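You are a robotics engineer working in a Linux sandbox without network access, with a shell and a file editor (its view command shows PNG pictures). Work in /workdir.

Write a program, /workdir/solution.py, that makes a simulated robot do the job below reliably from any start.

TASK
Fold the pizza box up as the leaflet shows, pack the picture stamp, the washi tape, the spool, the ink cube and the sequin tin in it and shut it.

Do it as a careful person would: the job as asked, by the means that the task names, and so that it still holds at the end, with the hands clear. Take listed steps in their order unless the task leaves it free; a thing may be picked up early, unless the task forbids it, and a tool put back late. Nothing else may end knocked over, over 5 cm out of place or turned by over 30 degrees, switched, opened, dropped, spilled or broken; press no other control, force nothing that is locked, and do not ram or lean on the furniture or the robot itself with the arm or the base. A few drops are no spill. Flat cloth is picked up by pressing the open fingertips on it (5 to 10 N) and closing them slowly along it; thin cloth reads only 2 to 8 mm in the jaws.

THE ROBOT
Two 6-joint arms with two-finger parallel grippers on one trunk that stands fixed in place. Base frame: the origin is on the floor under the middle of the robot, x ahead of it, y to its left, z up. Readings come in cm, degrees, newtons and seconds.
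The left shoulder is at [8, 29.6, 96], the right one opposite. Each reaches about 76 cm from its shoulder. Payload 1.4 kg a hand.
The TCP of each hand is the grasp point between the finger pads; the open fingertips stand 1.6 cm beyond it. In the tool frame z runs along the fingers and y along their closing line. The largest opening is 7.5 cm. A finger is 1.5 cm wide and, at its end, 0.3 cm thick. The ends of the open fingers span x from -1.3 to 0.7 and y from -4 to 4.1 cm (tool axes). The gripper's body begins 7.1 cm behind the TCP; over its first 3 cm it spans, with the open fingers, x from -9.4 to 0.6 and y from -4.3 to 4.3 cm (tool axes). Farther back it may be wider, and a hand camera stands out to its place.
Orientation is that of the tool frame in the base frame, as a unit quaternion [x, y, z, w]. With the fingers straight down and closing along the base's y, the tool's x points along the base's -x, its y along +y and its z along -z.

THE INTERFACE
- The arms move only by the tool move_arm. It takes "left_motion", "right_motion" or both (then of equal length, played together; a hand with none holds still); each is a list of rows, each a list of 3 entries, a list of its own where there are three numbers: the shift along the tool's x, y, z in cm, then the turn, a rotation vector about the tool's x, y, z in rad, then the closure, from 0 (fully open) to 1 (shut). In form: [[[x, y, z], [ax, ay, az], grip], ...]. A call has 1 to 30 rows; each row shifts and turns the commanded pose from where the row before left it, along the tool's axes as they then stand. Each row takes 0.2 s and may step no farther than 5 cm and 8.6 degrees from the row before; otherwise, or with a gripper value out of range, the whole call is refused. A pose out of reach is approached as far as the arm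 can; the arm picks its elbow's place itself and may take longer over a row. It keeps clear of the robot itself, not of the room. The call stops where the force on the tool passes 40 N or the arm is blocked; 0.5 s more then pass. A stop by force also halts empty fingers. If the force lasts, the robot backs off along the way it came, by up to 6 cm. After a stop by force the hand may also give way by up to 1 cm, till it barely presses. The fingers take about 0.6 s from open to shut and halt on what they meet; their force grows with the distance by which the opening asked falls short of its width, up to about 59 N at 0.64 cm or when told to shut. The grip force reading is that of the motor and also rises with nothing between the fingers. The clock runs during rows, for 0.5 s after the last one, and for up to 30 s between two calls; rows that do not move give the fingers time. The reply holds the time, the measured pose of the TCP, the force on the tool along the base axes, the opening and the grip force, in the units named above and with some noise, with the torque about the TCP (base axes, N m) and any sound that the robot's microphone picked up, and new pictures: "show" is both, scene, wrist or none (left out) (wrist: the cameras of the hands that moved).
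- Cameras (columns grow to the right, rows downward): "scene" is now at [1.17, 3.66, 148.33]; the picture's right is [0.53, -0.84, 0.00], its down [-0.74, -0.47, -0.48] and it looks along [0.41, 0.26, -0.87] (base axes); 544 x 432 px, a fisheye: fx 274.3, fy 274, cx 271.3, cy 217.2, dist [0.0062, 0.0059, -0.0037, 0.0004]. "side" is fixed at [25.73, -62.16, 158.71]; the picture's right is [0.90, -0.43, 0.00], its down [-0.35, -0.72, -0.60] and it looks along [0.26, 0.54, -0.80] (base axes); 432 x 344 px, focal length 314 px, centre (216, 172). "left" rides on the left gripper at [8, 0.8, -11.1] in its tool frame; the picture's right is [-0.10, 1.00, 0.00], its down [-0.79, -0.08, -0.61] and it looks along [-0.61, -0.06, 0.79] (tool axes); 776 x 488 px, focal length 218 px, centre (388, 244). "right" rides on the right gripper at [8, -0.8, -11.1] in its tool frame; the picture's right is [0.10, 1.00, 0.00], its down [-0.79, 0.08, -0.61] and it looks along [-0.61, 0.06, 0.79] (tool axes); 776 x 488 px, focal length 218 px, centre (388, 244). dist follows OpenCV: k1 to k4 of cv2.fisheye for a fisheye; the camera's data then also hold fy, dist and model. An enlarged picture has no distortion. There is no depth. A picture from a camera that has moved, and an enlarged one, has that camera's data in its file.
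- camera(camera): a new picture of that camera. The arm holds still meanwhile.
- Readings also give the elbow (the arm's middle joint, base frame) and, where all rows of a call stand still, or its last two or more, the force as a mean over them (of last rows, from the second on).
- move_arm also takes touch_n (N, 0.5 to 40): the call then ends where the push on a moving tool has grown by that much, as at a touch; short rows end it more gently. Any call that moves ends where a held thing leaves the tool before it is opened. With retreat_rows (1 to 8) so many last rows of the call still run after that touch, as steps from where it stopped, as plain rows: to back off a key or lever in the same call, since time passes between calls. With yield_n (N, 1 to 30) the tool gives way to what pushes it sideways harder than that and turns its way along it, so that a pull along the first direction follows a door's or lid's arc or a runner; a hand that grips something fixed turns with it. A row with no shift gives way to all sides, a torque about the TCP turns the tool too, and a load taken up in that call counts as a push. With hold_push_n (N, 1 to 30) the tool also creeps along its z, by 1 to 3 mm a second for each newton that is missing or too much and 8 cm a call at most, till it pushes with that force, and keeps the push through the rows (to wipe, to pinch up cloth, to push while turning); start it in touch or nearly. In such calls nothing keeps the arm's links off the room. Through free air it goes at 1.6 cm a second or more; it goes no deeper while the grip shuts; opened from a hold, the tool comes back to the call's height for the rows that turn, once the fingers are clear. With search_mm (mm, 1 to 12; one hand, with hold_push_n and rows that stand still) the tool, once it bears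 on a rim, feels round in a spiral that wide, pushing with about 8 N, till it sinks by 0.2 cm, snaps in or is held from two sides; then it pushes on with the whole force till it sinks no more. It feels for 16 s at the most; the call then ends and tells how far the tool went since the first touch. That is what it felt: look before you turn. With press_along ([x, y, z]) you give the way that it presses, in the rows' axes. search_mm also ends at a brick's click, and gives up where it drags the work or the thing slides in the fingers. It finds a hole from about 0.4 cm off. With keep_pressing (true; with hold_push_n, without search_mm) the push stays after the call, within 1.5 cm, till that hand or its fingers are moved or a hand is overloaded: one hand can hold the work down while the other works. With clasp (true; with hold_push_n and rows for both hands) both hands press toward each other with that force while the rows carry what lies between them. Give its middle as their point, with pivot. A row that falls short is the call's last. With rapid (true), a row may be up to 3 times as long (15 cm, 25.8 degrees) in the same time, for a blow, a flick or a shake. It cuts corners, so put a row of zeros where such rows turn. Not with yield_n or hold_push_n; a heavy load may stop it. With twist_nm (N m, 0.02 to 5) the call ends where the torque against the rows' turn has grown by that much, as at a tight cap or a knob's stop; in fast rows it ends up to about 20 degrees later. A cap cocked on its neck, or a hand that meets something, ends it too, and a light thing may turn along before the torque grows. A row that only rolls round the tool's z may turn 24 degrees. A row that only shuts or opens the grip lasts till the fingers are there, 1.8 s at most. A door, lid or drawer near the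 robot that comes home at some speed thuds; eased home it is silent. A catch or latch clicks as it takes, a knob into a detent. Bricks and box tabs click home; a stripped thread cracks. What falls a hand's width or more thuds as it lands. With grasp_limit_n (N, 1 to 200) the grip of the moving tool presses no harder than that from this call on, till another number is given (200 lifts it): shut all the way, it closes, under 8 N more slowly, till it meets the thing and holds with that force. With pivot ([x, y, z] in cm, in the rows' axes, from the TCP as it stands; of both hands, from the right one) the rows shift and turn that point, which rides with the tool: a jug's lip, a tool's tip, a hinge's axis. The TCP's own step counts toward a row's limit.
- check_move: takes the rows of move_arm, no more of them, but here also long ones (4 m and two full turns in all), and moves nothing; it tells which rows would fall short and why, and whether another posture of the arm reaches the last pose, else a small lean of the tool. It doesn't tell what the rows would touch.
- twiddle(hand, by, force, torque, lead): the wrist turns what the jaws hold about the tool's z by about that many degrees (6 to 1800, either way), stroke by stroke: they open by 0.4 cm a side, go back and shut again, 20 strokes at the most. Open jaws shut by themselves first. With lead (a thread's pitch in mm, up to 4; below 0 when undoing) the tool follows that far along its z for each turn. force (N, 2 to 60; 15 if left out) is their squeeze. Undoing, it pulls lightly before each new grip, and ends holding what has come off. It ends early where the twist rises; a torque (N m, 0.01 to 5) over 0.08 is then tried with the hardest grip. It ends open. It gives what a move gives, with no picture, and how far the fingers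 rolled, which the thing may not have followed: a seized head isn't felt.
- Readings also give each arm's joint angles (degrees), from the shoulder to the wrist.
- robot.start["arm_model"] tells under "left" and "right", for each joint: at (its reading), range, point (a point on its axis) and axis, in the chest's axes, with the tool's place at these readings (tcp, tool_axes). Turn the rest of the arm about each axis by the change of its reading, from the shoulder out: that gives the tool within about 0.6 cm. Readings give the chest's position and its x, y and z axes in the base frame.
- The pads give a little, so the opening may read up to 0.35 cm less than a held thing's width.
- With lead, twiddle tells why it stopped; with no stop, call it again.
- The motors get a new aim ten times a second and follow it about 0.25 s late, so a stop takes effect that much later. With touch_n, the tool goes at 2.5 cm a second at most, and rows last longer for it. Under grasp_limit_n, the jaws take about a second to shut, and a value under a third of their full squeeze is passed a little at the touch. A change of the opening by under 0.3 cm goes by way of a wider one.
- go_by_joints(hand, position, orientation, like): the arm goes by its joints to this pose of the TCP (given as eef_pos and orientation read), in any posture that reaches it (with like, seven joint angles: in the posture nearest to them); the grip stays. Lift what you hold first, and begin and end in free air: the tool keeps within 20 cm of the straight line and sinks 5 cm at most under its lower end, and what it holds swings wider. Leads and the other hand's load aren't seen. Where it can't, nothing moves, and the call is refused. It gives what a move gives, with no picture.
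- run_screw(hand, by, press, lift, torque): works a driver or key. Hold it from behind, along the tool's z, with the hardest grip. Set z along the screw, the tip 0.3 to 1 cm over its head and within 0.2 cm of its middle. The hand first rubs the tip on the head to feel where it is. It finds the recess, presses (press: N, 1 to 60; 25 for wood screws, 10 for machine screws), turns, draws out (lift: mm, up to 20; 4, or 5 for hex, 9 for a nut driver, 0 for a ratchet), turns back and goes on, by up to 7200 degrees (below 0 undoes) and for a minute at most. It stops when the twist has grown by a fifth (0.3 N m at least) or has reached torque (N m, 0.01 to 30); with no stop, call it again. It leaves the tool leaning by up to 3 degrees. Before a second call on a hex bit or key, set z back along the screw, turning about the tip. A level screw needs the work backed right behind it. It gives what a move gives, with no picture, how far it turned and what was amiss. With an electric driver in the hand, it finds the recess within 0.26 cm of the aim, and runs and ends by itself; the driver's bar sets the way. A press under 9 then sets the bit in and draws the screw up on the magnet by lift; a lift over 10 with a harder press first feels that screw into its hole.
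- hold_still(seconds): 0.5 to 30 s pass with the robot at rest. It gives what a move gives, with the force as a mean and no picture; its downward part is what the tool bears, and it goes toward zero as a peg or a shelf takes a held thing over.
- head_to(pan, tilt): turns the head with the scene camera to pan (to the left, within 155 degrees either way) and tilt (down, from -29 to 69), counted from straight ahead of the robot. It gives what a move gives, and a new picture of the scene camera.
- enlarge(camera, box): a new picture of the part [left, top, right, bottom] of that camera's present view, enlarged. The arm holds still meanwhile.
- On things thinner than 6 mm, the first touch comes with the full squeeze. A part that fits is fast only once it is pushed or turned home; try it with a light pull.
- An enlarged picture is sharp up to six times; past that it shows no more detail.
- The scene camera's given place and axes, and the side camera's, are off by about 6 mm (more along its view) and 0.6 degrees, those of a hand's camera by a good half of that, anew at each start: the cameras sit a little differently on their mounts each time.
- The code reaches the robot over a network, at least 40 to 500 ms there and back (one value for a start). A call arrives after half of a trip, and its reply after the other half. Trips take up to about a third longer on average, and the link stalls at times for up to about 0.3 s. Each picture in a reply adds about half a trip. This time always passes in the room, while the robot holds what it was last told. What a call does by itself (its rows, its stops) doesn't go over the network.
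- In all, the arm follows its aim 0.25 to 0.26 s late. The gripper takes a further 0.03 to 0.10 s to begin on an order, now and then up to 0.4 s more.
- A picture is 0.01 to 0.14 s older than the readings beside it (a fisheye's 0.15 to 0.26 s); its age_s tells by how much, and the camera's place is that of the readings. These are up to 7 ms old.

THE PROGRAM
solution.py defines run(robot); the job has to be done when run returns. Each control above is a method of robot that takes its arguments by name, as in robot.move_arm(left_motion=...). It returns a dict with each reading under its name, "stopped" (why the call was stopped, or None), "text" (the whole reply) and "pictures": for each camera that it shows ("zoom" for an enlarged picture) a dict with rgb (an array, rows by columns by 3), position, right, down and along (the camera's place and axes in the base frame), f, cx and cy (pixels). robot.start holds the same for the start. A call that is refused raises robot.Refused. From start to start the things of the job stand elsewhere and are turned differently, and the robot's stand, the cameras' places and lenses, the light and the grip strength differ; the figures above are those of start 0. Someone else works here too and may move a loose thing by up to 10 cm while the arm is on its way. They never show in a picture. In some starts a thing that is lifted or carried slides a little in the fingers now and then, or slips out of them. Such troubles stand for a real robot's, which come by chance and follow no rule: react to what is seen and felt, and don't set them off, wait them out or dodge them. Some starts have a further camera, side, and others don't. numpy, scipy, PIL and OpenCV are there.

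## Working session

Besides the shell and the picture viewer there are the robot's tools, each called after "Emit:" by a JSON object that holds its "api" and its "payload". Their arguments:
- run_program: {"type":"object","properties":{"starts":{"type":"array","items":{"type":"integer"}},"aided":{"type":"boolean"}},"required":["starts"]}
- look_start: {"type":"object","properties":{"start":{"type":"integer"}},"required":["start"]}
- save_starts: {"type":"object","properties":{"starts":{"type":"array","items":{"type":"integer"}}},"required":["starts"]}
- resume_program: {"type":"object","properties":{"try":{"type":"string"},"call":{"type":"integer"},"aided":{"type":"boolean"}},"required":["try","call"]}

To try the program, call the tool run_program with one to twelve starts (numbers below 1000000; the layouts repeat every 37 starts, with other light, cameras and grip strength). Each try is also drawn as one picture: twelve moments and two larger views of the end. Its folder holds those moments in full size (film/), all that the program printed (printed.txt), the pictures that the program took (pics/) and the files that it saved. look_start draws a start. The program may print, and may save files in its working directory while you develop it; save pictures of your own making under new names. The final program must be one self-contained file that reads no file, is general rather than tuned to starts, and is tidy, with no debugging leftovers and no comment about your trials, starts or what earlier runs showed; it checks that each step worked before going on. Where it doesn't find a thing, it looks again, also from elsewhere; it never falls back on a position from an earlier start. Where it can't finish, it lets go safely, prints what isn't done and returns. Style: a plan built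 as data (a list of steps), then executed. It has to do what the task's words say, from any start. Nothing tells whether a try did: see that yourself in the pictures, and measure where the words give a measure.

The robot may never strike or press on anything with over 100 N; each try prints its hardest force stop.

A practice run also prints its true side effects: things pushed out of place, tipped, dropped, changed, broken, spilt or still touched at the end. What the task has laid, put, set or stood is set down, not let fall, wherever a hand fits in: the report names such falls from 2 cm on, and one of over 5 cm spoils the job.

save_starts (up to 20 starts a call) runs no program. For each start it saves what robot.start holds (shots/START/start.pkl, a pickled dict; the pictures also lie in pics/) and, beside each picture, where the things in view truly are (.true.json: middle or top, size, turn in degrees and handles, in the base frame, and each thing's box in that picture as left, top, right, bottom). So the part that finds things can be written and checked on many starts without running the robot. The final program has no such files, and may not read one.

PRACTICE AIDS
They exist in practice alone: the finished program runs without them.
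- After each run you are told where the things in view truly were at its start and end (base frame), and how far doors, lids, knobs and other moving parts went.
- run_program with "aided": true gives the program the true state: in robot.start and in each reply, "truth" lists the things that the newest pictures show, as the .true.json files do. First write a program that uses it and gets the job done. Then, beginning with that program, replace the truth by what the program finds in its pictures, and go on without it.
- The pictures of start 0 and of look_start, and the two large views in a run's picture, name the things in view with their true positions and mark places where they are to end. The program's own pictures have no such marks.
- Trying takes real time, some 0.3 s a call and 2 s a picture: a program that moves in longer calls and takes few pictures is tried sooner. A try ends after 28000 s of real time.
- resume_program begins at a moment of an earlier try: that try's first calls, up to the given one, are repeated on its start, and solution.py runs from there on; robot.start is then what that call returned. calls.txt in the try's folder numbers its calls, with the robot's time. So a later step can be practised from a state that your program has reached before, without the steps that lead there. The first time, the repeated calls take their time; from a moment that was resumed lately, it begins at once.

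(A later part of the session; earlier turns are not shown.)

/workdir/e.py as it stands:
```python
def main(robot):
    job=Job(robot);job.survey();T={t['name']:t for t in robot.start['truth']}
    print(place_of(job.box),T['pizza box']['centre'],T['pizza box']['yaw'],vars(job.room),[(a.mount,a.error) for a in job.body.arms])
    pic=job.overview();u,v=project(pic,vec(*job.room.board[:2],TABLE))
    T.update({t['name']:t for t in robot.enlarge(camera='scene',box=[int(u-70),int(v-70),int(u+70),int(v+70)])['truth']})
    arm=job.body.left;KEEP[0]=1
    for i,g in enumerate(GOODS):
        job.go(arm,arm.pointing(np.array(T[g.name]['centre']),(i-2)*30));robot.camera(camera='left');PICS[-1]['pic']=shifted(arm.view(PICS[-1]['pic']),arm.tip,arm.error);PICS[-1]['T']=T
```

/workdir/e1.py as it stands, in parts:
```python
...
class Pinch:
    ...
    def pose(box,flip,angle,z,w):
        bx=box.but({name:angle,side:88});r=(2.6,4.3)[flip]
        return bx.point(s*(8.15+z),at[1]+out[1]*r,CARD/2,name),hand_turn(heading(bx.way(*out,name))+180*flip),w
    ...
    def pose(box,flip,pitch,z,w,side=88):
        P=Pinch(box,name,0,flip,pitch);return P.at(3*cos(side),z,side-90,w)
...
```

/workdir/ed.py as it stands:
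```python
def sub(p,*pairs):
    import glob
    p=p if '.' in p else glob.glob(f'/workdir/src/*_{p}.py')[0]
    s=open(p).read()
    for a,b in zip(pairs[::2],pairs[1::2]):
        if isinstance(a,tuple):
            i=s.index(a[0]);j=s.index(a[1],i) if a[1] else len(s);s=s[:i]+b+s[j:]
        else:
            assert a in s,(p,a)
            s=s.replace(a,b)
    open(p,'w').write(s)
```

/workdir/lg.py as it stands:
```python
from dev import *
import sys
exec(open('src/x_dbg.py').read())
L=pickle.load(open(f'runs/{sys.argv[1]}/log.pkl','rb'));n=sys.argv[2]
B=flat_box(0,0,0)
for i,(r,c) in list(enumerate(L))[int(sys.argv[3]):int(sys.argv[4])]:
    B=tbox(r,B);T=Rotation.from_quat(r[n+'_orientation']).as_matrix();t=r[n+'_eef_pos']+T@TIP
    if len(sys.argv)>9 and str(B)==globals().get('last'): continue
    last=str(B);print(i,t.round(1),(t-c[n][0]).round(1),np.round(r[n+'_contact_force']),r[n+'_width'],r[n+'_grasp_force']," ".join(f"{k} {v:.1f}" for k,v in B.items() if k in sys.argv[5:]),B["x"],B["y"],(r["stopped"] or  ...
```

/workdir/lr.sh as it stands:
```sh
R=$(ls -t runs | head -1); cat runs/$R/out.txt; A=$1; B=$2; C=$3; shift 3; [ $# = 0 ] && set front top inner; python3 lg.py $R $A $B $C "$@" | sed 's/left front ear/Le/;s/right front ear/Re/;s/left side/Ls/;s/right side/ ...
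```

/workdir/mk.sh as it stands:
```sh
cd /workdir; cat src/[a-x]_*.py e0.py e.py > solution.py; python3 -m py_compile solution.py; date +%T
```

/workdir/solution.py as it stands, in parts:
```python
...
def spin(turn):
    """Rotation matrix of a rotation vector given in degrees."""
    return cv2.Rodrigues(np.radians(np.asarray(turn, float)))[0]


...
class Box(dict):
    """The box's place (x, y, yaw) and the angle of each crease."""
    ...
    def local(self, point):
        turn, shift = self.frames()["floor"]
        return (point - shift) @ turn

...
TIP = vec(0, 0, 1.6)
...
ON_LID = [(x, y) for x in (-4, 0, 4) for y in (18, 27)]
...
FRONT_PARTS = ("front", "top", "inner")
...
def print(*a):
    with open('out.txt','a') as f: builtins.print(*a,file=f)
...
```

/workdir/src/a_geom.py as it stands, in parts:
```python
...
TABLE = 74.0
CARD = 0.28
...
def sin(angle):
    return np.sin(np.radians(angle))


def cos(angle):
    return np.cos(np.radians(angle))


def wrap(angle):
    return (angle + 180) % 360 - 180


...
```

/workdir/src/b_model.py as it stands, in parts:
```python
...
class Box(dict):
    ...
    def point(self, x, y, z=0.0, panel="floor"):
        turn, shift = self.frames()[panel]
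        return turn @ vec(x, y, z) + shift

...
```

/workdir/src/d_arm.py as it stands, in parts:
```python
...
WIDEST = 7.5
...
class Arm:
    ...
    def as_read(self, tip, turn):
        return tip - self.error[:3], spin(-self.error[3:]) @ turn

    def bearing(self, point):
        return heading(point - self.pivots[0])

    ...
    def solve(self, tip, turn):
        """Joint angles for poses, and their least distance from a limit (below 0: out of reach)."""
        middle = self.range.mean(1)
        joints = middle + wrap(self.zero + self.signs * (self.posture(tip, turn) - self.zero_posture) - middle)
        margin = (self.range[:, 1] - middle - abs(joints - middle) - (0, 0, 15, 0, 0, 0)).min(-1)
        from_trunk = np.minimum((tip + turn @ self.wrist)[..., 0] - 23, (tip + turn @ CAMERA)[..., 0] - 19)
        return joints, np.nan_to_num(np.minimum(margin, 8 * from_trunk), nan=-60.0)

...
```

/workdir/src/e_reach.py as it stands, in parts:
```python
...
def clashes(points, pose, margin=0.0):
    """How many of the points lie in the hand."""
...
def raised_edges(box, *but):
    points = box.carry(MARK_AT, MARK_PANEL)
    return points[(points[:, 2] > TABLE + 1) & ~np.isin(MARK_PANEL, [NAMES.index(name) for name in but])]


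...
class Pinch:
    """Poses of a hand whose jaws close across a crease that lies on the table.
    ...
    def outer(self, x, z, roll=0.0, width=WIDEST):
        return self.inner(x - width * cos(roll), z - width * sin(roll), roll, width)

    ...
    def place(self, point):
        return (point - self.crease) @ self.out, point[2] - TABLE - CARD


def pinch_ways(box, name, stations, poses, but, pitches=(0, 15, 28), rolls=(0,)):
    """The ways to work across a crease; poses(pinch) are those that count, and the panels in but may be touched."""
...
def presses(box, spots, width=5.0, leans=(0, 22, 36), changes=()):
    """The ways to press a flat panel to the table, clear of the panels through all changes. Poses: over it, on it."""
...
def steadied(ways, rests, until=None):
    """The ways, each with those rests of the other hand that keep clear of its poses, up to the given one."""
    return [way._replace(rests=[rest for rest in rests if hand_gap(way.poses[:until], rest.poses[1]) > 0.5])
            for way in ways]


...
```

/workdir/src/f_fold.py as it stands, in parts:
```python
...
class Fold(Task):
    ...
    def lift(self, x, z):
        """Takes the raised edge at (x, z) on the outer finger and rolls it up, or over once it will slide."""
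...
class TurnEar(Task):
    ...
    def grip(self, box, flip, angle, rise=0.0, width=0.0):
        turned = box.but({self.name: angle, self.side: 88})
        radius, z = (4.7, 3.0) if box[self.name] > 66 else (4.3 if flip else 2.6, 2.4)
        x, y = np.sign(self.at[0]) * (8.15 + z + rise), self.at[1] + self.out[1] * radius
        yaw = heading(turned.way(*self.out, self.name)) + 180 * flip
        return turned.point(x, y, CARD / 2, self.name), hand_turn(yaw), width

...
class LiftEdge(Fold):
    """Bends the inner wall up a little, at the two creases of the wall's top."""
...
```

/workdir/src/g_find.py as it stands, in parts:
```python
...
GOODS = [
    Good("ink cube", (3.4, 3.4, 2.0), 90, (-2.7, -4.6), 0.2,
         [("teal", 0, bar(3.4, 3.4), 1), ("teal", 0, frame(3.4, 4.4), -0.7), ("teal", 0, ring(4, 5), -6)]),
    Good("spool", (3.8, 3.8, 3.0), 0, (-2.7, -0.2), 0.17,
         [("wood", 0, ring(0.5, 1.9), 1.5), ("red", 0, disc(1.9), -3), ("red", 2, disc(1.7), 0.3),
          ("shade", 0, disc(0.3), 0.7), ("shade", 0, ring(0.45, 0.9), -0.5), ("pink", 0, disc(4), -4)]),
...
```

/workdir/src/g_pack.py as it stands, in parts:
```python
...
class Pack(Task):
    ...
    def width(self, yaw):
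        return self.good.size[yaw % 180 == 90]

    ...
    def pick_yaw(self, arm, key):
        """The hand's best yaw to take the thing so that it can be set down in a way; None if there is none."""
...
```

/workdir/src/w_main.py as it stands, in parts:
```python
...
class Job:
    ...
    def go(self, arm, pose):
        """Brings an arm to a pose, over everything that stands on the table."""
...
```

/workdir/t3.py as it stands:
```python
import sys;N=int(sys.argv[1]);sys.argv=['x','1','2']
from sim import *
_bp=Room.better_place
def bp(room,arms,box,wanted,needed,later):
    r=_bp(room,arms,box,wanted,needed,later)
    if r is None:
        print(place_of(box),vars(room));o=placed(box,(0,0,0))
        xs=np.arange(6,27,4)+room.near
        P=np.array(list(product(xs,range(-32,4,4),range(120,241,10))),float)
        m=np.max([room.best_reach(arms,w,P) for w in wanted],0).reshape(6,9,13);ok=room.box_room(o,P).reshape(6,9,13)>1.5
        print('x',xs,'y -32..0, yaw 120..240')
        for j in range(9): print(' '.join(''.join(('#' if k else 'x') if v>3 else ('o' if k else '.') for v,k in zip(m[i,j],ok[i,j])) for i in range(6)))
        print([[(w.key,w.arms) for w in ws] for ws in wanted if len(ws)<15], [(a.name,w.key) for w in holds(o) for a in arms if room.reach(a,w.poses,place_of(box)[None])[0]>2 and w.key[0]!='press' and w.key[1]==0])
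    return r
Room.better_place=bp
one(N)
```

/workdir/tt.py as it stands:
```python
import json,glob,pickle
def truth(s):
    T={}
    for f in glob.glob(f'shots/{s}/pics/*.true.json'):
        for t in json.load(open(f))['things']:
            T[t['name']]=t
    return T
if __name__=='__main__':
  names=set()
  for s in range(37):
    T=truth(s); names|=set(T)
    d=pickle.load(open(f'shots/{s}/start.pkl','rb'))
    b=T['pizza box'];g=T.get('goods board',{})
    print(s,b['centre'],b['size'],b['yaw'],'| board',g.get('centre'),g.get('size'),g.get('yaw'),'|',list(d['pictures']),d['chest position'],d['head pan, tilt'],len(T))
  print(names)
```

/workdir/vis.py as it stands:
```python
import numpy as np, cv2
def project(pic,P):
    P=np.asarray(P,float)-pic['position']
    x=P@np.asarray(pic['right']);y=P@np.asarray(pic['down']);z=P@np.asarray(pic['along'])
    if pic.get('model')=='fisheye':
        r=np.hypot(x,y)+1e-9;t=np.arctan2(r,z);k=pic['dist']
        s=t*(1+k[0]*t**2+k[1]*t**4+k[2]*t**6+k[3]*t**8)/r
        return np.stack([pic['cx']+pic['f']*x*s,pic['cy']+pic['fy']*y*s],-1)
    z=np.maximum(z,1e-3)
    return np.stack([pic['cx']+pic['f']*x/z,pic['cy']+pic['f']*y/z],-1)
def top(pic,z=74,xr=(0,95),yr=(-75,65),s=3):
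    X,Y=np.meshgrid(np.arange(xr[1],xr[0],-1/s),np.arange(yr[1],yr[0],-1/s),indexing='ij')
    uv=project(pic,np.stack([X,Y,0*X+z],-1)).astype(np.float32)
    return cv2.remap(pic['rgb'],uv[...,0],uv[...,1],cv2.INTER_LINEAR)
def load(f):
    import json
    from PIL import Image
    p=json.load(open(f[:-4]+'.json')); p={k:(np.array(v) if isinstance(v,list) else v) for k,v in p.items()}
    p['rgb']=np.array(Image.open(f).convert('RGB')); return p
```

```bash
cd /workdir && python3 - <<'EOF'
from ed import sub
sub('fold',('    name = "front wall"','        box, move, pinch = job.box, job.body.move, Pinch(job.box, "front", *key)\n        x, z'),'''    name = "front wall"
    attempts = 15

    def __init__(self):
        self.lift, self.lifts_due = LiftEdge(), 2

    def done(self, job):
        return job.box["front"] > 38

    @staticmethod
    def on_arc(pinch, angle, radius):
        return pinch.outer(radius * cos(angle), radius * sin(angle) - CARD, min(-10, 0.45 * angle - 40))

    def next_ways(self, box):
        def poses(pinch):
            x, z = pinch.place(box.point(0, -19.35, 0, "inner"))
            return [pinch.outer(x + 1, z + 4, -30),
                    *(self.on_arc(pinch, angle, radius) for angle, radius in ((0, 11.7), (50, 9.4), (95, 9.4)))]
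        return steadied(pinch_ways(box, "front", (-4, 0, 4), poses, FRONT_PARTS), presses(box, ON_LID))

    def ways(self, box):
        return self.lift.ways(box) if self.lifts_due else self.next_ways(box)

    def attempt(self, job, arm, key):
        if self.lifts_due:
            self.lift.attempt(job, arm, key)
        else:
            self.swing(job, arm, key)

    def check(self, job, arm, way):
        super().check(job, arm, way)
        self.lifts_due = (self.lifts_due - 1) % 3 if job.box.point(0, -19.35, 0, "inner")[2] < TABLE + 1.3 else 0

    def swing(self, job, arm, key):
''','super().__init__("inner", 4.93, 6, None)','super().__init__("inner", 4.93, 6, None, (-2, 0, 2))')
sub('pack',('    def pick_yaw','    def ways'),'''    def pick_turn(self, arm, key):
        """The hand's best yaw and lean to take the thing so that it can be set down in a way; None if there are none."""
        job = self.job
        foot, lies = job.goods[self.name]
        others = [rim(good, *job.goods[good.name]) for good in GOODS if good is not self.good]
        points, options = np.vstack([raised_edges(job.box), *others]), []
        for yaw, tilt in product(lies + key[0] - 90 + np.arange(0, 360, min(180, self.good.symmetry) or 15), (0, 6, 12)):
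            poses = [self.grip(foot, yaw, min(43, key[1] + tilt), self.width(key[0]) + 1.5, rise) for rise in (0, 7.5)]
            margin = min(arm.solve(*arm.as_read(*pose[:2]))[1] for pose in poses)
            if margin > 0:
                cost = 0.05 * abs(wrap(yaw - arm.bearing(foot))) + 0.7 * tilt + 2 * clashes(points, poses[0])
                options.append((min(margin, 8) - cost, yaw, min(43, key[1] + tilt)))
        return max(options)[1:] if options else None

''','(5, 18, 28, 38)','(5, 18, 26, 32)','self.pick_yaw(arm, key) is not None','self.pick_turn(arm, key)',
'job, move, lean = self.job, self.job.body.move, key[1]','job, move = self.job, self.job.body.move',
'''            foot, yaw = job.goods[self.name][0], self.pick_yaw(arm, key)
            if yaw is None:
                return False
            job.go(arm, self.grip(foot, yaw, lean, WIDEST, 7))''','''            foot, turn = job.goods[self.name][0], self.pick_turn(arm, key)
            if not turn:
                return False
            job.go(arm, self.grip(foot, *turn, WIDEST, 7))''',
'''        foot, lies = job.goods[self.name]
        if self.good.symmetry:''','''        (foot, lies), (yaw, lean) = job.goods[self.name], turn
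        if self.good.symmetry:''')
EOF
echo 'def main(robot): _run(robot)' > e.py; sh mk.sh
export OMP_NUM_THREADS=1; python3 sim.py 10 16 34 35 8 14 2>&1| sort -n | sed 's/cpu //;s/clock //;s/ cannot be.*//'
```

```text
20:50:33


                                           ~~~~~~~~~~^^
                               ~~~~~~~~~~~^^^^^^^^^^^^^^^^^^^^^^^^^^^^^^^^^^^^^^^^^^^^^^^^
                            ~~~~~~~~~~~~~~~~~~~~~~^^^^^^^^^^^^^^^^^^^^^^^^^^^^^^^^^^^^^^^^
                        ~~~~~~~~~~^^^^^^^^^^^^^^^^^^^^^^^^
                        ~~~~~~~~~~~~~~~^^^^^^^^^^^^^^^^^^^^^^^^^^
                      ~~~~~~~~~~~~^^^^^^^^^^^^^^^^^^^^
                    ~~~~^^^^^^^^^^^^^^^
              ~~~~~~~~~^^^^^^^^^^^^^^^^^
           ~~~~~~~~~~~~~~~~~~~~~~~~~~~~~~~~~~~~~~~~~~~~~~~~~~~~~~~^^
    _, arm, way, rest = self.ready([task], tasks or later)
    elif __name__=='__main__': Pool(2).map(one,list(map(int,sys.argv[1:])) or range(37),1)
    f=Fake(n);G['_run'](G['Counted'](f))
    for margin, *_ in self.options(arms, ways, places):
    for rest in way.rests if way.rests and margin.max() > 0 else ():
    found = moves_left and (self.room.better_place(arms, self.box, wanted, needed, coming)
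    job.work(tasks, [task for _, later in plan[finished + 1:finished + 2] for task in later])
    margins = np.array([self.best_reach(arms, ways, here + moves) for ways in wanted])
    raise self._value
    result = (True, func(*args, **kwds))
    return list(map(*args))
    return self._map_async(func, iterable, mapstar, chunksize).get()
    return umr_maximum(a, axis, None, out, keepdims, initial, where)
    ~~~~~~~~^^^^^^^^^^^^^^^^^^^^^^^^^^^^^^^^^^^^^^^^^^^^^^^^^^^^^^^^^^^^^^^^^^^^^^^^^^^^^^^^^
  File "/workdir/sim.py", line 58, in one
  File "/workdir/sim.py", line 65, in <module>
  File "/workdir/src/e_reach.py", line 107, in best_reach
  File "/workdir/src/e_reach.py", line 131, in better_place
  File "/workdir/src/e_reach.py", line 98, in options
  File "/workdir/src/w_main.py", line 188, in ready
  File "/workdir/src/w_main.py", line 210, in work
  File "/workdir/src/w_main.py", line 249, in run
"""
"""
The above exception was the direct cause of the following exception:
Traceback (most recent call last):
Traceback (most recent call last):
ValueError: zero-size array to reduction operation maximum which has no identity
ValueError: zero-size array to reduction operation maximum which has no identity
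multiprocessing.pool.RemoteTraceback: 
8 30 873 bad 1 ||lc||||||||
10 26 963 bad 0 rc||rc|rc|rc||rc||||
14 30 877 bad 3 ||lc||||||||
16 27 910 bad 0 ||rcrc||||||rc||
```

```bash
cd /workdir && python3 - <<'EOF'
from ed import sub
sub('reach','margin.max() > 0 else','(margin > 0).any() else')
EOF
export OMP_NUM_THREADS=1; python3 t3.py 35 > o1 2>&1 & python3 t3.py 34 > o2 2>&1; wait; tail -13 o1 | cut -c1-200; tail -13 o2 | cut -c1-200
```

```text
[  35.    -27.92 -171.89] {'near': 18.5, 'far': 53.5, 'board': (np.float64(43.43088378245247), np.float64(3.8133751442764994), np.float64(-84.73466746453222))}
x [24.5 28.5 32.5 36.5 40.5 44.5] y -32..0, yaw 120..240
............. ......o...... ......o...... ......o...... ............. .............
............. ..x...oo..... ......oo..... .....oo...... .....o....... .............
.......x..... .......x..... .......x..... ............. ............. .............
......x...... ......xx..... ......xx.x... .......xxxx.. ............. .............
......x...... ......xx..... ......xx.x... .......xxxx.. .........xx.. .............
......x...... ......xx..... ......xx..... .......x..x.. .........xx.. .............
.....xx...... ....xxxx..... ...xxxxx..... ...xxxxxxx... ....xxxxxxx.. ....xxxxxx...
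.....xx...... ...xxxxx..... ..xxxxxx..... ...xxxxxxx... ....xxxxxxx.. ....xxxxxx...
....xxx...... ...xxxxx..... .xxxxxxx..... ...xxxxxxx... ....xxxxxx... ....xxxxxx...
[] [('right', ('right side', 0, 1, 0, 0)), ('right', ('right side', 0, 1, 25, 0)), ('right', ('right side', 0, -1, 0, 0)), ('right', ('right side', 0, -1, 25, 0)), ('right', ('left side', 0, 1, 0, 0))
35 cpu 20 clock 405 bad 1 rc||rc|  the front wall cannot be reached; not 
[  38.94  -29.02 -190.38] {'near': 18.5, 'far': 53.5, 'board': (np.float64(37.17887393487355), np.float64(9.834860378301054), np.float64(-24.71589438550756))}
x [24.5 28.5 32.5 36.5 40.5 44.5] y -32..0, yaw 120..240
............. ......o...... ......o...... ......o...... ............. .............
............. ..x...oo..... ..x...oo..... ...x.oo...... .....o....... .............
............. ...x......... ..xx......... ...x......... ............. ....x........
............. ............. ..xx......... ...xx.....x.. ....xx....... ....xx.......
............. ............. ..xx......... ...x......... ............. .............
............. ............. ............. ..........x.. ............. .............
......x...... ......xx..... ......xx..... .......x..... ..........x.. .............
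......x...... ......xx..... ......xx..... .......xxx... ........xxx.. .............
.....xx...... .....xxx..... .....xxx..... ......xxxx... ........xx... ....xxx..x...
[] [('right', ('right side', 0, 1, 0, 0)), ('right', ('right side', 0, -1, 0, 0)), ('right', ('right side', 0, -1, 25, 0)), ('right', ('left side', 0, 1, 0, 0)), ('right', ('left side', 0, 1, 25, 0)),
34 cpu 18 clock 397 bad 0 ||rc|  the front wall cannot be reached; not 
```

```bash
cd /workdir && python3 - <<'EOF'
from ed import sub
sub('fold','min(-10, 0.45 * angle - 40)','min(pinch.roll, 0.45 * angle - 40)','''        return steadied(pinch_ways(box, "front", (-4, 0, 4), poses, FRONT_PARTS), presses(box, ON_LID))''','''        ways = pinch_ways(box, "front", (-4, 0, 4), poses, FRONT_PARTS, rolls=(-10, -32))
        return steadied(ways, presses(box, ON_LID))''')
EOF
export OMP_NUM_THREADS=1; python3 t3.py 35 > o1 2>&1 & python3 t3.py 34 > o2 2>&1; wait; tail -13 o1 | cut -c1-200; tail -13 o2 | cut -c1-200; sh mk.sh; (python3 sim.py > simall.txt 2>&1 &)
```

```text
35 cpu 28 clock 949 bad 1 rc||rc||rc|rc|||||
34 cpu 24 clock 924 bad 0 ||rc||rc||||||
20:52:59
```

Emit:
{"api": "run_program", "payload": {"starts": [8,14,20,27], "aided": true}}

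```text
start 8: the program ran to its end; ended at 790 s after 311 calls; force stops 0; side effects: none; picture: runs/080_start8/film.png
truly, at the start (base frame, cm): pizza box middle [39.3, -10.4, 74.1], turned 179.0 degrees; picture stamp middle [46.9, 28.5, 75.9], turned -79.0 degrees; pizza box inside top [39.3, -10.6, 74.3], turned 179.0 degrees; washi tape middle [56.1, 29.5, 75.7], turned -85.0 degrees; spool middle [52.2, 21.7, 76.3], turned -85.0 degrees; ink cube middle [42.6, 20.6, 75.8], turned -94.0 degrees; sequin tin middle [37.8, 27.6, 75.9], turned -85.0 degrees; pizza box right side middle [28.6, -10.2, 74.1], turned to -0.0 degrees (shut 90.0, open 0.0); pizza box right front ear middle [28.9, 1.1, 74.1], turned to -0.0 degrees (shut 90.0, open 0.0); pizza box front wall middle [39.6, 0.8, 74.1], turned to -0.0 degrees (shut 90.0, open 0.0); pizza box wall top middle [39.6, 3.7, 74.1], turned to -0.0 degrees (shut 90.0, open 0.0); pizza box right back ear middle [28.4, -21.4, 74.1], turned to 0.0 degrees (shut 90.0, open 0.0); pizza box inner wall middle [39.7, 6.6, 74.1], turned to -0.0 degrees (shut 90.0, open 0.0); pizza box back wall middle [39.1, -21.6, 74.1], turned to -0.0 degrees (shut 90.0, open 0.0); pizza box left side middle [50.0, -10.6, 74.1], turned to -0.0 degrees (shut 90.0, open 0.0); pizza box left front ear middle [50.3, 0.6, 74.1], turned to -0.0 degrees (shut 90.0, open 0.0)
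truly, at the end (base frame, cm): pizza box middle [36.9, -9.0, 74.2], turned 178.0 degrees; picture stamp middle [46.9, 28.5, 75.9], turned -79.0 degrees; pizza box inside top [36.9, -9.1, 74.3], turned 178.0 degrees; washi tape middle [56.1, 29.5, 75.7], turned -85.0 degrees; spool middle [52.2, 21.7, 76.3], turned -85.0 degrees; ink cube middle [42.6, 20.6, 75.8], turned -94.0 degrees; sequin tin middle [37.8, 27.6, 75.9], turned -85.0 degrees; pizza box lid flap middle [36.0, -41.1, 74.2], turned to 0.2 degrees (shut 90.0, open 0.0); pizza box right lid wing middle [26.6, -30.9, 74.2], turned to 0.4 degrees (shut 90.0, open 0.0); pizza box lid middle [36.3, -30.9, 74.1], turned to 0.2 degrees (shut 90.0, open 0.0); pizza box left lid wing middle [46.0, -31.5, 74.2], turned to 0.1 degrees (shut 90.0, open 0.0); pizza box right back ear middle [31.3, -17.1, 76.8], turned to 91.5 degrees (shut 90.0, open 0.0); pizza box back wall middle [36.6, -20.2, 74.2], turned to -0.2 degrees (shut 90.0, open 0.0); pizza box left back ear middle [42.1, -17.4, 76.8], turned to 91.4 degrees (shut 90.0, open 0.0); goods board middle [47.2, 25.1, 74.4], turned -85.0 degrees; pizza box right side middle [28.7, -8.7, 76.7], turned to 88.2 degrees (shut 90.0, open 0.0)
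truly, parts that move: pizza box right side turns from 90 (shut) to 0 (open) degrees: -0 at the start, -0 to 148.2 on the way, 88.2 at the end; pizza box right front ear turns from 90 (shut) to 0 (open) degrees: -0 at the start, -27.8 to 138.4 on the way, 85.9 at the end; pizza box front wall turns from 90 (shut) to 0 (open) degrees: -0 at the start, -5 to 90.6 on the way, 51.5 at the end; pizza box wall top turns from 90 (shut) to 0 (open) degrees: -0 at the start, -0.1 to 55.7 on the way, 28.9 at the end; pizza box right back ear turns from 90 (shut) to 0 (open) degrees: 0 at the start, -27.9 to 161.8 on the way, 91.5 at the end; pizza box inner wall turns from 90 (shut) to 0 (open) degrees: -0 at the start, -0.3 to 127.1 on the way, 74.6 at the end; pizza box back wall turns from 90 (shut) to 0 (open) degrees: -0 at the start, -0.8 to 1 on the way, -0.2 at the end; pizza box left side turns from 90 (shut) to 0 (open) degrees: -0 at the start, -0 to 147.7 on the way, 87.6 at the end

start 14: the program ran to its end; ended at 925 s after 380 calls; force stops 24, the hardest at 59 N; side effects: none; picture: runs/080_start14/film.png
truly, at the start (base frame, cm): pizza box middle [44.0, -9.5, 74.1], turned 153.0 degrees; picture stamp middle [36.2, 26.5, 75.9], turned -180.0 degrees; pizza box inside top [43.9, -9.7, 74.3], turned 153.0 degrees; washi tape middle [35.5, 17.3, 75.7], turned 174.0 degrees; spool middle [28.6, 22.7, 76.3], turned 174.0 degrees; ink cube middle [29.4, 32.2, 75.8], turned 165.0 degrees; sequin tin middle [37.1, 35.7, 75.9], turned 174.0 degrees; pizza box right side middle [34.4, -4.7, 74.1], turned to -0.0 degrees (shut 90.0, open 0.0); pizza box right back ear middle [29.4, -14.7, 74.1], turned to 0.0 degrees (shut 90.0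, open 0.0); pizza box right front ear middle [39.4, 5.3, 74.1], turned to -0.0 degrees (shut 90.0, open 0.0); goods board middle [32.8, 26.8, 74.4], turned 174.0 degrees; pizza box back wall middle [38.9, -19.6, 74.1], turned to -0.0 degrees (shut 90.0, open 0.0); pizza box right lid wing middle [25.3, -25.1, 74.1], turned to 0.0 degrees (shut 90.0, open 0.0); pizza box front wall middle [49.0, 0.5, 74.1], turned to -0.0 degrees (shut 90.0, open 0.0); pizza box wall top middle [50.3, 3.1, 74.1], turned to -0.0 degrees (shut 90.0, open 0.0); pizza box lid middle [34.2, -29.1, 74.1], turned to 0.0 degrees (shut 90.0, open 0.0)
truly, at the end (base frame, cm): pizza box middle [38.3, -17.0, 74.2], turned -179.0 degrees; picture stamp middle [36.2, 26.5, 75.9], turned -180.0 degrees; pizza box inside top [38.3, -17.2, 74.3], turned -179.0 degrees; washi tape middle [35.5, 17.3, 75.7], turned 174.0 degrees; spool middle [28.6, 22.7, 76.3], turned 174.0 degrees; ink cube middle [29.4, 32.2, 75.8], turned 165.0 degrees; sequin tin middle [37.1, 35.7, 75.9], turned 174.0 degrees; pizza box right lid wing middle [29.2, -39.5, 74.2], turned to 0.3 degrees (shut 90.0, open 0.0); pizza box lid middle [38.9, -38.9, 74.1], turned to 0.0 degrees (shut 90.0, open 0.0); pizza box lid flap middle [39.2, -49.1, 74.2], turned to 1.1 degrees (shut 90.0, open 0.0); pizza box right back ear middle [33.2, -25.4, 76.8], turned to 90.9 degrees (shut 90.0, open 0.0); goods board middle [32.8, 26.8, 74.4], turned 174.0 degrees; pizza box back wall middle [38.6, -28.2, 74.2], turned to -0.0 degrees (shut 90.0, open 0.0); pizza box left back ear middle [44.4, -25.1, 77.2], turned to 91.3 degrees (shut 90.0, open 0.0); pizza box left lid wing middle [48.6, -39.0, 74.2], turned to 0.3 degrees (shut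 90.0, open 0.0); pizza box right side middle [30.1, -17.2, 76.7], turned to 88.9 degrees (shut 90.0, open 0.0)
truly, parts that move: pizza box right side turns from 90 (shut) to 0 (open) degrees: -0 at the start, -0 to 148.9 on the way, 88.9 at the end; pizza box right back ear turns from 90 (shut) to 0 (open) degrees: 0 at the start, -30.8 to 162.3 on the way, 90.9 at the end; pizza box right front ear turns from 90 (shut) to 0 (open) degrees: -0 at the start, -30.3 to 138.2 on the way, 82.9 at the end; pizza box back wall turns from 90 (shut) to 0 (open) degrees: -0 at the start, -1.2 to 3.5 on the way, -0 at the end; pizza box right lid wing turns from 90 (shut) to 0 (open) degrees: 0 at the start, 0 to 0.3 on the way, 0.3 at the end; pizza box front wall turns from 90 (shut) to 0 (open) degrees: -0 at the start, -1.2 to 91.7 on the way, 16.4 at the end; pizza box wall top turns from 90 (shut) to 0 (open) degrees: -0 at the start, -0.2 to 55.7 on the way, 16.8 at the end; pizza box lid turns from 90 (shut) to 0 (open) degrees: 0 at the start, -0.8 to 8.8 on the way, 0 at the end

start 20: the program ran to its end; ended at 938 s after 401 calls; force stops 10, the hardest at 52 N; side effects: none; picture: runs/080_start20/film.png
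truly, at the start (base frame, cm): pizza box middle [34.8, -14.8, 74.1], turned -173.0 degrees; picture stamp middle [42.5, 23.1, 75.9], turned -117.0 degrees; pizza box inside top [34.8, -15.0, 74.3], turned -173.0 degrees; washi tape middle [50.3, 18.2, 75.7], turned -123.0 degrees; spool middle [42.4, 14.5, 76.3], turned -123.0 degrees; ink cube middle [34.2, 19.6, 75.8], turned -132.0 degrees; sequin tin middle [34.8, 28.1, 75.9], turned -123.0 degrees; goods board middle [40.6, 20.2, 74.4], turned -123.0 degrees; pizza box right front ear middle [22.8, -4.9, 74.1], turned to -0.0 degrees (shut 90.0, open 0.0); pizza box front wall middle [33.4, -3.7, 74.1], turned to -0.0 degrees (shut 90.0, open 0.0); pizza box wall top middle [33.1, -0.8, 74.1], turned to -0.0 degrees (shut 90.0, open 0.0); pizza box right side middle [24.1, -16.1, 74.1], turned to -0.0 degrees (shut 90.0, open 0.0); pizza box inner wall middle [32.7, 2.0, 74.1], turned to -0.0 degrees (shut 90.0, open 0.0); pizza box left front ear middle [44.1, -2.4, 74.1], turned to -0.0 degrees (shut 90.0, open 0.0); pizza box left side middle [45.4, -13.5, 74.1], turned to -0.0 degrees (shut 90.0, open 0.0); pizza box right back ear middle [25.5, -27.2, 74.1], turned to 0.0 degrees (shut 90.0, open 0.0)
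truly, at the end (base frame, cm): pizza box middle [37.1, -26.5, 74.1], turned -177.0 degrees; picture stamp middle [42.5, 23.1, 75.9], turned -117.0 degrees; pizza box inside top [37.1, -26.7, 74.3], turned -177.0 degrees; washi tape middle [50.3, 18.2, 75.7], turned -123.0 degrees; spool middle [42.4, 14.5, 76.3], turned -123.0 degrees; ink cube middle [34.2, 19.6, 75.8], turned -132.0 degrees; sequin tin middle [34.8, 28.1, 75.9], turned -123.0 degrees; pizza box right back ear middle [31.9, -35.0, 77.1], turned to 92.7 degrees (shut 90.0, open 0.0); pizza box right lid wing middle [28.8, -49.3, 74.5], turned to 0.3 degrees (shut 90.0, open 0.0); pizza box back wall middle [37.8, -37.7, 74.2], turned to 2.1 degrees (shut 90.0, open 0.0); pizza box lid middle [38.4, -48.4, 74.5], turned to -1.0 degrees (shut 90.0, open 0.0); pizza box left back ear middle [43.3, -34.4, 77.0], turned to 91.2 degrees (shut 90.0, open 0.0); pizza box right side middle [28.6, -27.0, 76.7], turned to 81.6 degrees (shut 90.0, open 0.0); pizza box lid flap middle [39.0, -58.6, 74.7], turned to 0.1 degrees (shut 90.0, open 0.0); pizza box left lid wing middle [48.1, -48.2, 74.5], turned to 0.2 degrees (shut 90.0, open 0.0); pizza box left side middle [45.6, -26.0, 76.7], turned to 82.9 degrees (shut 90.0, open 0.0)
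truly, parts that move: pizza box right front ear turns from 90 (shut) to 0 (open) degrees: -0 at the start, -27.8 to 135.4 on the way, 77.3 at the end; pizza box front wall turns from 90 (shut) to 0 (open) degrees: -0 at the start, -7.9 to 43 on the way, 24.7 at the end; pizza box wall top turns from 90 (shut) to 0 (open) degrees: -0 at the start, -0.4 to 10.6 on the way, 3 at the end; pizza box right side turns from 90 (shut) to 0 (open) degrees: -0 at the start, -0 to 148.3 on the way, 81.6 at the end; pizza box inner wall turns from 90 (shut) to 0 (open) degrees: -0 at the start, -0.1 to 22.1 on the way, 9.1 at the end; pizza box left front ear turns from 90 (shut) to 0 (open) degrees: -0 at the start, -25.6 to 137.7 on the way, 78.9 at the end; pizza box left side turns from 90 (shut) to 0 (open) degrees: -0 at the start, -0 to 147.1 on the way, 82.9 at the end; pizza box right back ear turns from 90 (shut) to 0 (open) degrees: 0 at the start, -28.2 to 163.2 on the way, 92.7 at the end

start 27: the program ran to its end; ended at 809 s after 335 calls; force stops 29, the hardest at 72 N; side effects: none; picture: runs/080_start27/film.png
truly, at the start (base frame, cm): pizza box middle [39.0, -29.1, 74.1], turned -9.0 degrees; picture stamp middle [43.1, 23.3, 75.9], turned 64.0 degrees; pizza box inside top [39.1, -29.0, 74.3], turned -9.0 degrees; washi tape middle [35.2, 28.0, 75.7], turned 58.0 degrees; spool middle [43.0, 31.9, 76.3], turned 58.0 degrees; ink cube middle [51.3, 27.0, 75.8], turned 49.0 degrees; sequin tin middle [50.9, 18.5, 75.9], turned 58.0 degrees; pizza box left lid wing middle [32.8, -5.7, 74.1], turned to 0.0 degrees (shut 90.0, open 0.0); pizza box left back ear middle [30.1, -16.5, 74.1], turned to 0.0 degrees (shut 90.0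, open 0.0); pizza box lid middle [42.3, -7.5, 74.1], turned to 0.0 degrees (shut 90.0, open 0.0); pizza box lid flap middle [43.8, 2.7, 74.1], turned to 0.0 degrees (shut 90.0, open 0.0); pizza box back wall middle [40.7, -18.0, 74.1], turned to -0.0 degrees (shut 90.0, open 0.0); pizza box left side middle [28.4, -27.5, 74.1], turned to -0.0 degrees (shut 90.0, open 0.0); goods board middle [44.9, 26.2, 74.4], turned 58.0 degrees; pizza box right lid wing middle [51.9, -8.6, 74.1], turned to 0.0 degrees (shut 90.0, open 0.0); pizza box right back ear middle [51.3, -19.7, 74.1], turned to 0.0 degrees (shut 90.0, open 0.0)
truly, at the end (base frame, cm): pizza box middle [43.8, -27.3, 74.2], turned -14.0 degrees; picture stamp middle [43.1, 23.3, 75.9], turned 64.0 degrees; pizza box inside top [43.8, -27.1, 74.3], turned -14.0 degrees; washi tape middle [35.2, 28.0, 75.7], turned 58.0 degrees; spool middle [43.0, 31.9, 76.3], turned 58.0 degrees; ink cube middle [51.3, 27.0, 75.8], turned 49.0 degrees; sequin tin middle [50.9, 18.5, 75.9], turned 58.0 degrees; pizza box inner wall middle [40.8, -39.6, 77.7], turned to 90.3 degrees (shut 90.0, open 0.0); pizza box left front ear middle [36.1, -34.6, 77.1], turned to 78.9 degrees (shut 90.0, open 0.0); pizza box wall top middle [40.5, -40.8, 75.5], turned to 23.5 degrees (shut 90.0, open 0.0); pizza box front wall middle [41.1, -38.1, 74.7], turned to 12.9 degrees (shut 90.0, open 0.0); pizza box right front ear middle [47.3, -37.5, 77.2], turned to 75.3 degrees (shut 90.0, open 0.0); pizza box left side middle [35.5, -25.3, 76.7], turned to 80.4 degrees (shut 90.0, open 0.0); pizza box right side middle [52.2, -29.4, 76.7], turned to 78.3 degrees (shut 90.0, open 0.0); goods board middle [44.9, 26.2, 74.4], turned 58.0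 degrees; pizza box left back ear middle [40.1, -18.1, 77.1], turned to 94.5 degrees (shut 90.0, open 0.0)
truly, parts that move: pizza box left lid wing turns from 90 (shut) to 0 (open) degrees: 0 at the start, 0 to 0.3 on the way, 0.2 at the end; pizza box left back ear turns from 90 (shut) to 0 (open) degrees: 0 at the start, -33.5 to 162.5 on the way, 94.5 at the end; pizza box lid turns from 90 (shut) to 0 (open) degrees: 0 at the start, -0.9 to 4.6 on the way, 0.1 at the end; pizza box lid flap turns from 90 (shut) to 0 (open) degrees: 0 at the start, 0 to 5.3 on the way, 1.1 at the end; pizza box back wall turns from 90 (shut) to 0 (open) degrees: -0 at the start, -3.6 to 3.7 on the way, -0.2 at the end; pizza box left side turns from 90 (shut) to 0 (open) degrees: -0 at the start, -0 to 149.6 on the way, 80.4 at the end; pizza box right lid wing turns from 90 (shut) to 0 (open) degrees: 0 at the start, 0 to 0.2 on the way, 0.2 at the end; pizza box right back ear turns from 90 (shut) to 0 (open) degrees: 0 at the start, -32.7 to 160 on the way, 90.9 at the end
```

```bash
cd /workdir; grep -c . simall.txt; grep -i "the \|error" simall.txt; for d in runs/080*; do echo $d; grep -c '!=' $d/out.txt; tail -2 $d/out.txt | cut -c1-120; done
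```

```text
37
runs/080_start14
14
 L57 c376/305 t909 l m0.9 y -16 front 21 top 39 inner 103 Lside 81 inner 103!=93 top 39!=17
stopped, as the inner wall did not come right in 7 attempts; not done: roll the inner wall into its slots, stand the win
runs/080_start20
26
 L72 c397/310 t926 l m1.0 front 21 top 18 inner -8!=9 top 18!=3
stopped, as the front wall did not come right in 15 attempts; not done: raise the front wall, roll the inner wall into i
runs/080_start27
6
 L48 c331/269 t794 r m0.9 x 44 y -29 top 67 inner 110 Rside 82 Rfear 86 Lfear 87 Lbear 94!=104 Lfear 87!=81 Rfear 86!=78
stopped, as the inner wall did not come right in 7 attempts; not done: roll the inner wall into its slots, stand the win
runs/080_start8
9
 L45 c308/249 t775 l m1.0 top 37!=29
stopped, as the inner wall did not come right in 7 attempts; not done: roll the inner wall into its slots, stand the win
```

```bash
cd /workdir && cut -c1-130 runs/080_start8/out.txt | grep -v spot | sed 's/ t[0-9]* / /'; sed -n '/done: turn/,$p' runs/080_start14/out.txt | cut -c1-120 | sed 's/stopped in row//;s/: the force.*/ F/' | head -24
```

```text
 L0 c6/3 r m0.9 x 39 y -11 yaw 178
 L3 c32/15 r m0.9 Rside 13
 L5 c44/25 r m0.8 Rside 26
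 L6 c50/30 r m0.8 Rside 36
 L7 c59/38 r m1.0 x 40 Rside 69
 L9 c70/47 r m1.0 Lside 7
 L10 c76/52 r m0.9 Lside 15
 L11 c82/57 r m0.9 Lside 29
 L12 c88/62 r m0.9 Lside 42
 L13 c97/70 r m1.0 Lside 68
done: stand the sides up
 L14 c100/72 l m1.0 x 39
 L16 c114/84 r m0.9 Rside 88 Rfear -13 Rbear -12
 L18 c123/91 r m1.0 Lside 89 Lfear -11 Lbear -12
done: crease the sides
 L20 c132/98 r m0.9 Rbear 76
 L21 c138/103 r m0.9 Rbear 91
 L23 c146/109 r m0.9 Lbear 76
 L24 c152/114 r m1.0 Lbear 91
 L27 c166/125 r m1.0 Rfear 77
shift right ('right side', 0, -1, 0, 0) [ 39. -11. 178.] [ 37.  -8. 178.]
 L29 c177/134 r m0.9 x 37 y -8
 L31 c187/142 l m1.0 Lfear 77
done: turn the ears in
 L33 c201/154 l m0.9 y -9 top 6 inner 7 Rfear 73
 L34 c207/159 l m0.9 top 8!=1
 L35 c209/160 r m1.0 top 8!=1
 L36 c213/163 l m1.0 top 8!=1
 L37 c220/169 l m0.9 front 45 top 11 inner 3 Rside 82 inner 3!=11 top 11!=1 Rfear 72!=79
done: raise the front wall
 L38 c222/170 l m0.9 Rside 79 Lside 84 inner 3!=11 top 11!=1
  !! 175 stopped in row 3 (left hand): the held thing left the tool;  []
  !! 177 stopped in row 3 (left hand): the held thing left the tool;  []
 L39 c236/183 l m1.0 front 50 top 34 inner 70 Rside 88 Rfear 91 Lside 88 Lfear 90
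 L42 c272/216 l m1.0 top 35!=27
 L43 c284/227 l m1.0 top 36!=29
 L44 c296/238 l m1.0 top 35!=29
 L45 c308/249 l m1.0 top 37!=29
stopped, as the inner wall did not come right in 7 attempts; not done: roll the inner wall into its slots, stand the wings and the
done: turn the ears in
 L35 c218/169 t487 l m0.9 top 3 inner 4
 L39 c237/184 t534 l m0.9 front 44 top 8 Rside 84 Lside 86
done: raise the front wall
shift left ('right side', 0, 1, 0, 0) [ 42.  -9. 187.] [ 40.  -9. 187.]
 L40 c242/188 t548 l m0.9 Lfear 79
 L41 c248/193 t558 r m0.9 x 41
  !! 200  27 (left hand) F
  !! 201  3 (left hand) F
  !! 202  4 (left hand) F
  !! 204  3 (left hand): the held thing left the tool;  []
  )) 209 thud
 L44 c267/209 t604 l m0.9 y -7 front 52 top 33 inner 65 Rside 88 Rfear 99 Lfear 90 inner 65!=72 Rfear 99!=86
  !! 215  2 (left hand): the held thing left the tool;  []
  )) 221 thud
 L45 c280/221 t646 l m1.0 y -6 top 36 Rfear 88 Lside 91 top 36!=29
  !! 224  21 (left hand) F
  !! 225  3 (left hand) F
  !! 226  3 (left hand) F
  !! 227  3 (left hand) F
  !! 228  3 (left hand) F
 L46 c293/233 t686 l m1.0 y -10 yaw 183 front 16 inner 81 Rfear 80 Lfear 81 inner 81!=88 top 38!=29
shift left ('right side', 0, 1, 0, 0) [ 42. -10. 183.] [ 40.  -7. 183.]
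 L47 c297/236 t702 l m1.0 inner 80!=88 top 36!=29
```

```bash
cd /workdir && python3 lg.py 080_start8 left 169 183 front top inner | sed 's/  */ /g' | cut -c1-130; python3 - <<'EOF'
from dev import *
D=pickle.load(open('runs/080_start8/data.pkl','rb'));L=pickle.load(open('runs/080_start8/log.pkl','rb'))
d=D[38];B=Box(d['box']);print(d['error'],d['mounts'])
for i in range(171,180):
    r,c=L[i];T=Rotation.from_quat(r['left_orientation']).as_matrix();t=r['left_eef_pos']+T@TIP
    R=spin(-Z*B['yaw'])@spin(d['error'][3:]);print(i,B.local(t+d['error'][:3]),B.local(c['left'][0]+d['error'][:3]),(R@T)[:,2],round(c['left'][2],1),r['left_width'])
EOF
grep -l "def roll\|class RollIn" runs/0[56]*/solution.py | head -30 | tr '\n' ' '
```

```text
169 [36.3 -0. 87.6] [-0.2 0. 0.1] [ 2. -2. 1.] 7.47 0.0 front 48.0 top 1.4 inner 10.7 37.2 -8.9 
170 [36.6 9.1 79.4] [-0.4 -0.1 0.2] [0. 1. 2.] 5.2 0.1 front 48.0 top 1.4 inner 10.7 37.2 -8.9 
171 [36.3 1.8 81.4] [-0.3 0.4 0. ] [-4. 4. 1.] 5.18 0.0 front 90.6 top 5.1 inner 14.2 37.2 -8.9 
172 [36.3 -1.1 74.7] [-0.3 -0.1 0. ] [ 3. -8. -4.] 3.24 42.1 front 89.6 top 27.3 inner 118.9 37.2 -9.0 
173 [36.3 -0.9 74.6] [-0.2 0.1 -0.1] [ 3. -4. 1.] 2.97 11.7 front 89.6 top 33.0 inner 118.0 37.2 -8.9 
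174 [36.3 -0.7 74.6] [-0.3 0.1 0. ] [ 1. -3. 1.] 2.48 2.3 front 90.0 top 36.8 inner 121.8 37.2 -8.9 stopped in row 3 (
175 [36.3 -0.7 74.6] [-0.2 0.1 -0. ] [-4. 3. 0.] 2.28 9.1 front 90.4 top 35.8 inner 125.0 37.2 -8.9 
176 [36.4 -0.5 74.6] [-0.2 0.1 -0.1] [-4. 4. 1.] 1.98 2.1 front 90.3 top 43.1 inner 122.0 37.2 -8.9 stopped in row 3 (
177 [36.5 -0.5 74.7] [-0.1 0. 0.1] [-4. 2. 0.] 2.01 2.7 front 90.3 top 42.9 inner 122.1 37.2 -8.9 
178 [36.4 -0.3 74.7] [-0.2 0. 0. ] [-0. 0. 0.] 1.61 2.5 front 90.3 top 50.0 inner 120.6 37.2 -8.9 
179 [36.5 -0.1 74.7] [-0.1 0.1 0.1] [ 5. -9. -1.] 1.51 1.7 front 90.3 top 53.9 inner 119.9 37.2 -8.9 
180 [36.7 -0.1 74.7] [0.1 0. 0.1] [ 1. -2. 0.] 1.06 5.4 front 90.5 top 55.5 inner 121.4 37.2 -8.9 
181 [36.7 -0.2 81.4] [ 0.1 -0.1 0. ] [-0. 1. -2.] 2.24 0.3 front 77.6 top 31.5 inner 83.4 37.2 -9.0 
182 [36.8 0.4 88. ] [0.2 0.1 0.1] [ 2. -4. 1.] 7.5 0.1 front 51.6 top 29.8 inner 71.6 37.2 -8.9 
[-0.18 -0.67 -0.14 -2.74 -1.3   2.11] {'left': array([-0.03,  0.48, -0.09]), 'right': array([ 0.34, -0.07, -0.43])}
171 [  1.31 -10.11   7.3 ] [ 1.   -9.75  7.26] [ 0.    0.33 -0.94] 5.2 5.18
172 [ 1.28 -7.26  0.59] [ 1.   -7.35  0.58] [-0.    0.01 -1.  ] 3.4 3.24
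173 [ 1.25 -7.39  0.42] [ 1.   -7.34  0.48] [-0. -0. -1.] 2.9 2.97
174 [ 1.27 -7.66  0.49] [ 1.   -7.59  0.48] [ 0.   -0.01 -1.  ] 2.4 2.48
175 [ 1.23 -7.65  0.46] [ 1.   -7.59  0.48] [ 0.01 -0.   -1.  ] 2.4 2.28
176 [ 1.18 -7.85  0.42] [ 1.   -7.79  0.48] [ 0. -0. -1.] 2.0 1.98
177 [ 1.11 -7.81  0.55] [ 1.   -7.79  0.48] [ 0.01 -0.   -1.  ] 2.0 2.01
178 [ 1.15 -8.    0.53] [ 1.   -7.99  0.48] [ 0.01 -0.   -1.  ] 1.6 1.61
179 [ 1.08 -8.24  0.57] [ 1.   -8.19  0.48] [ 0.01  0.   -1.  ] 1.2 1.51
runs/050_start8/solution.py runs/051_start8/solution.py runs/052_start8/solution.py runs/053_start8/solution.py runs/054_start8/solution.py runs/055_start8/solution.py runs/056_start8/solution.py runs/057_start8/solution.py runs/058_start8/solution.py runs/059_start8/solution.py runs/060_start8/solution.py runs/061_start8/solution.py runs/062_start8/solution.py runs/063_start8/solution.py runs/064_start8/solution.py runs/065_start8/solution.py runs/066_start8/solution.py runs/067_start8/solution.py runs/068_start8/solution.py runs/069_start8/solution.py 
```

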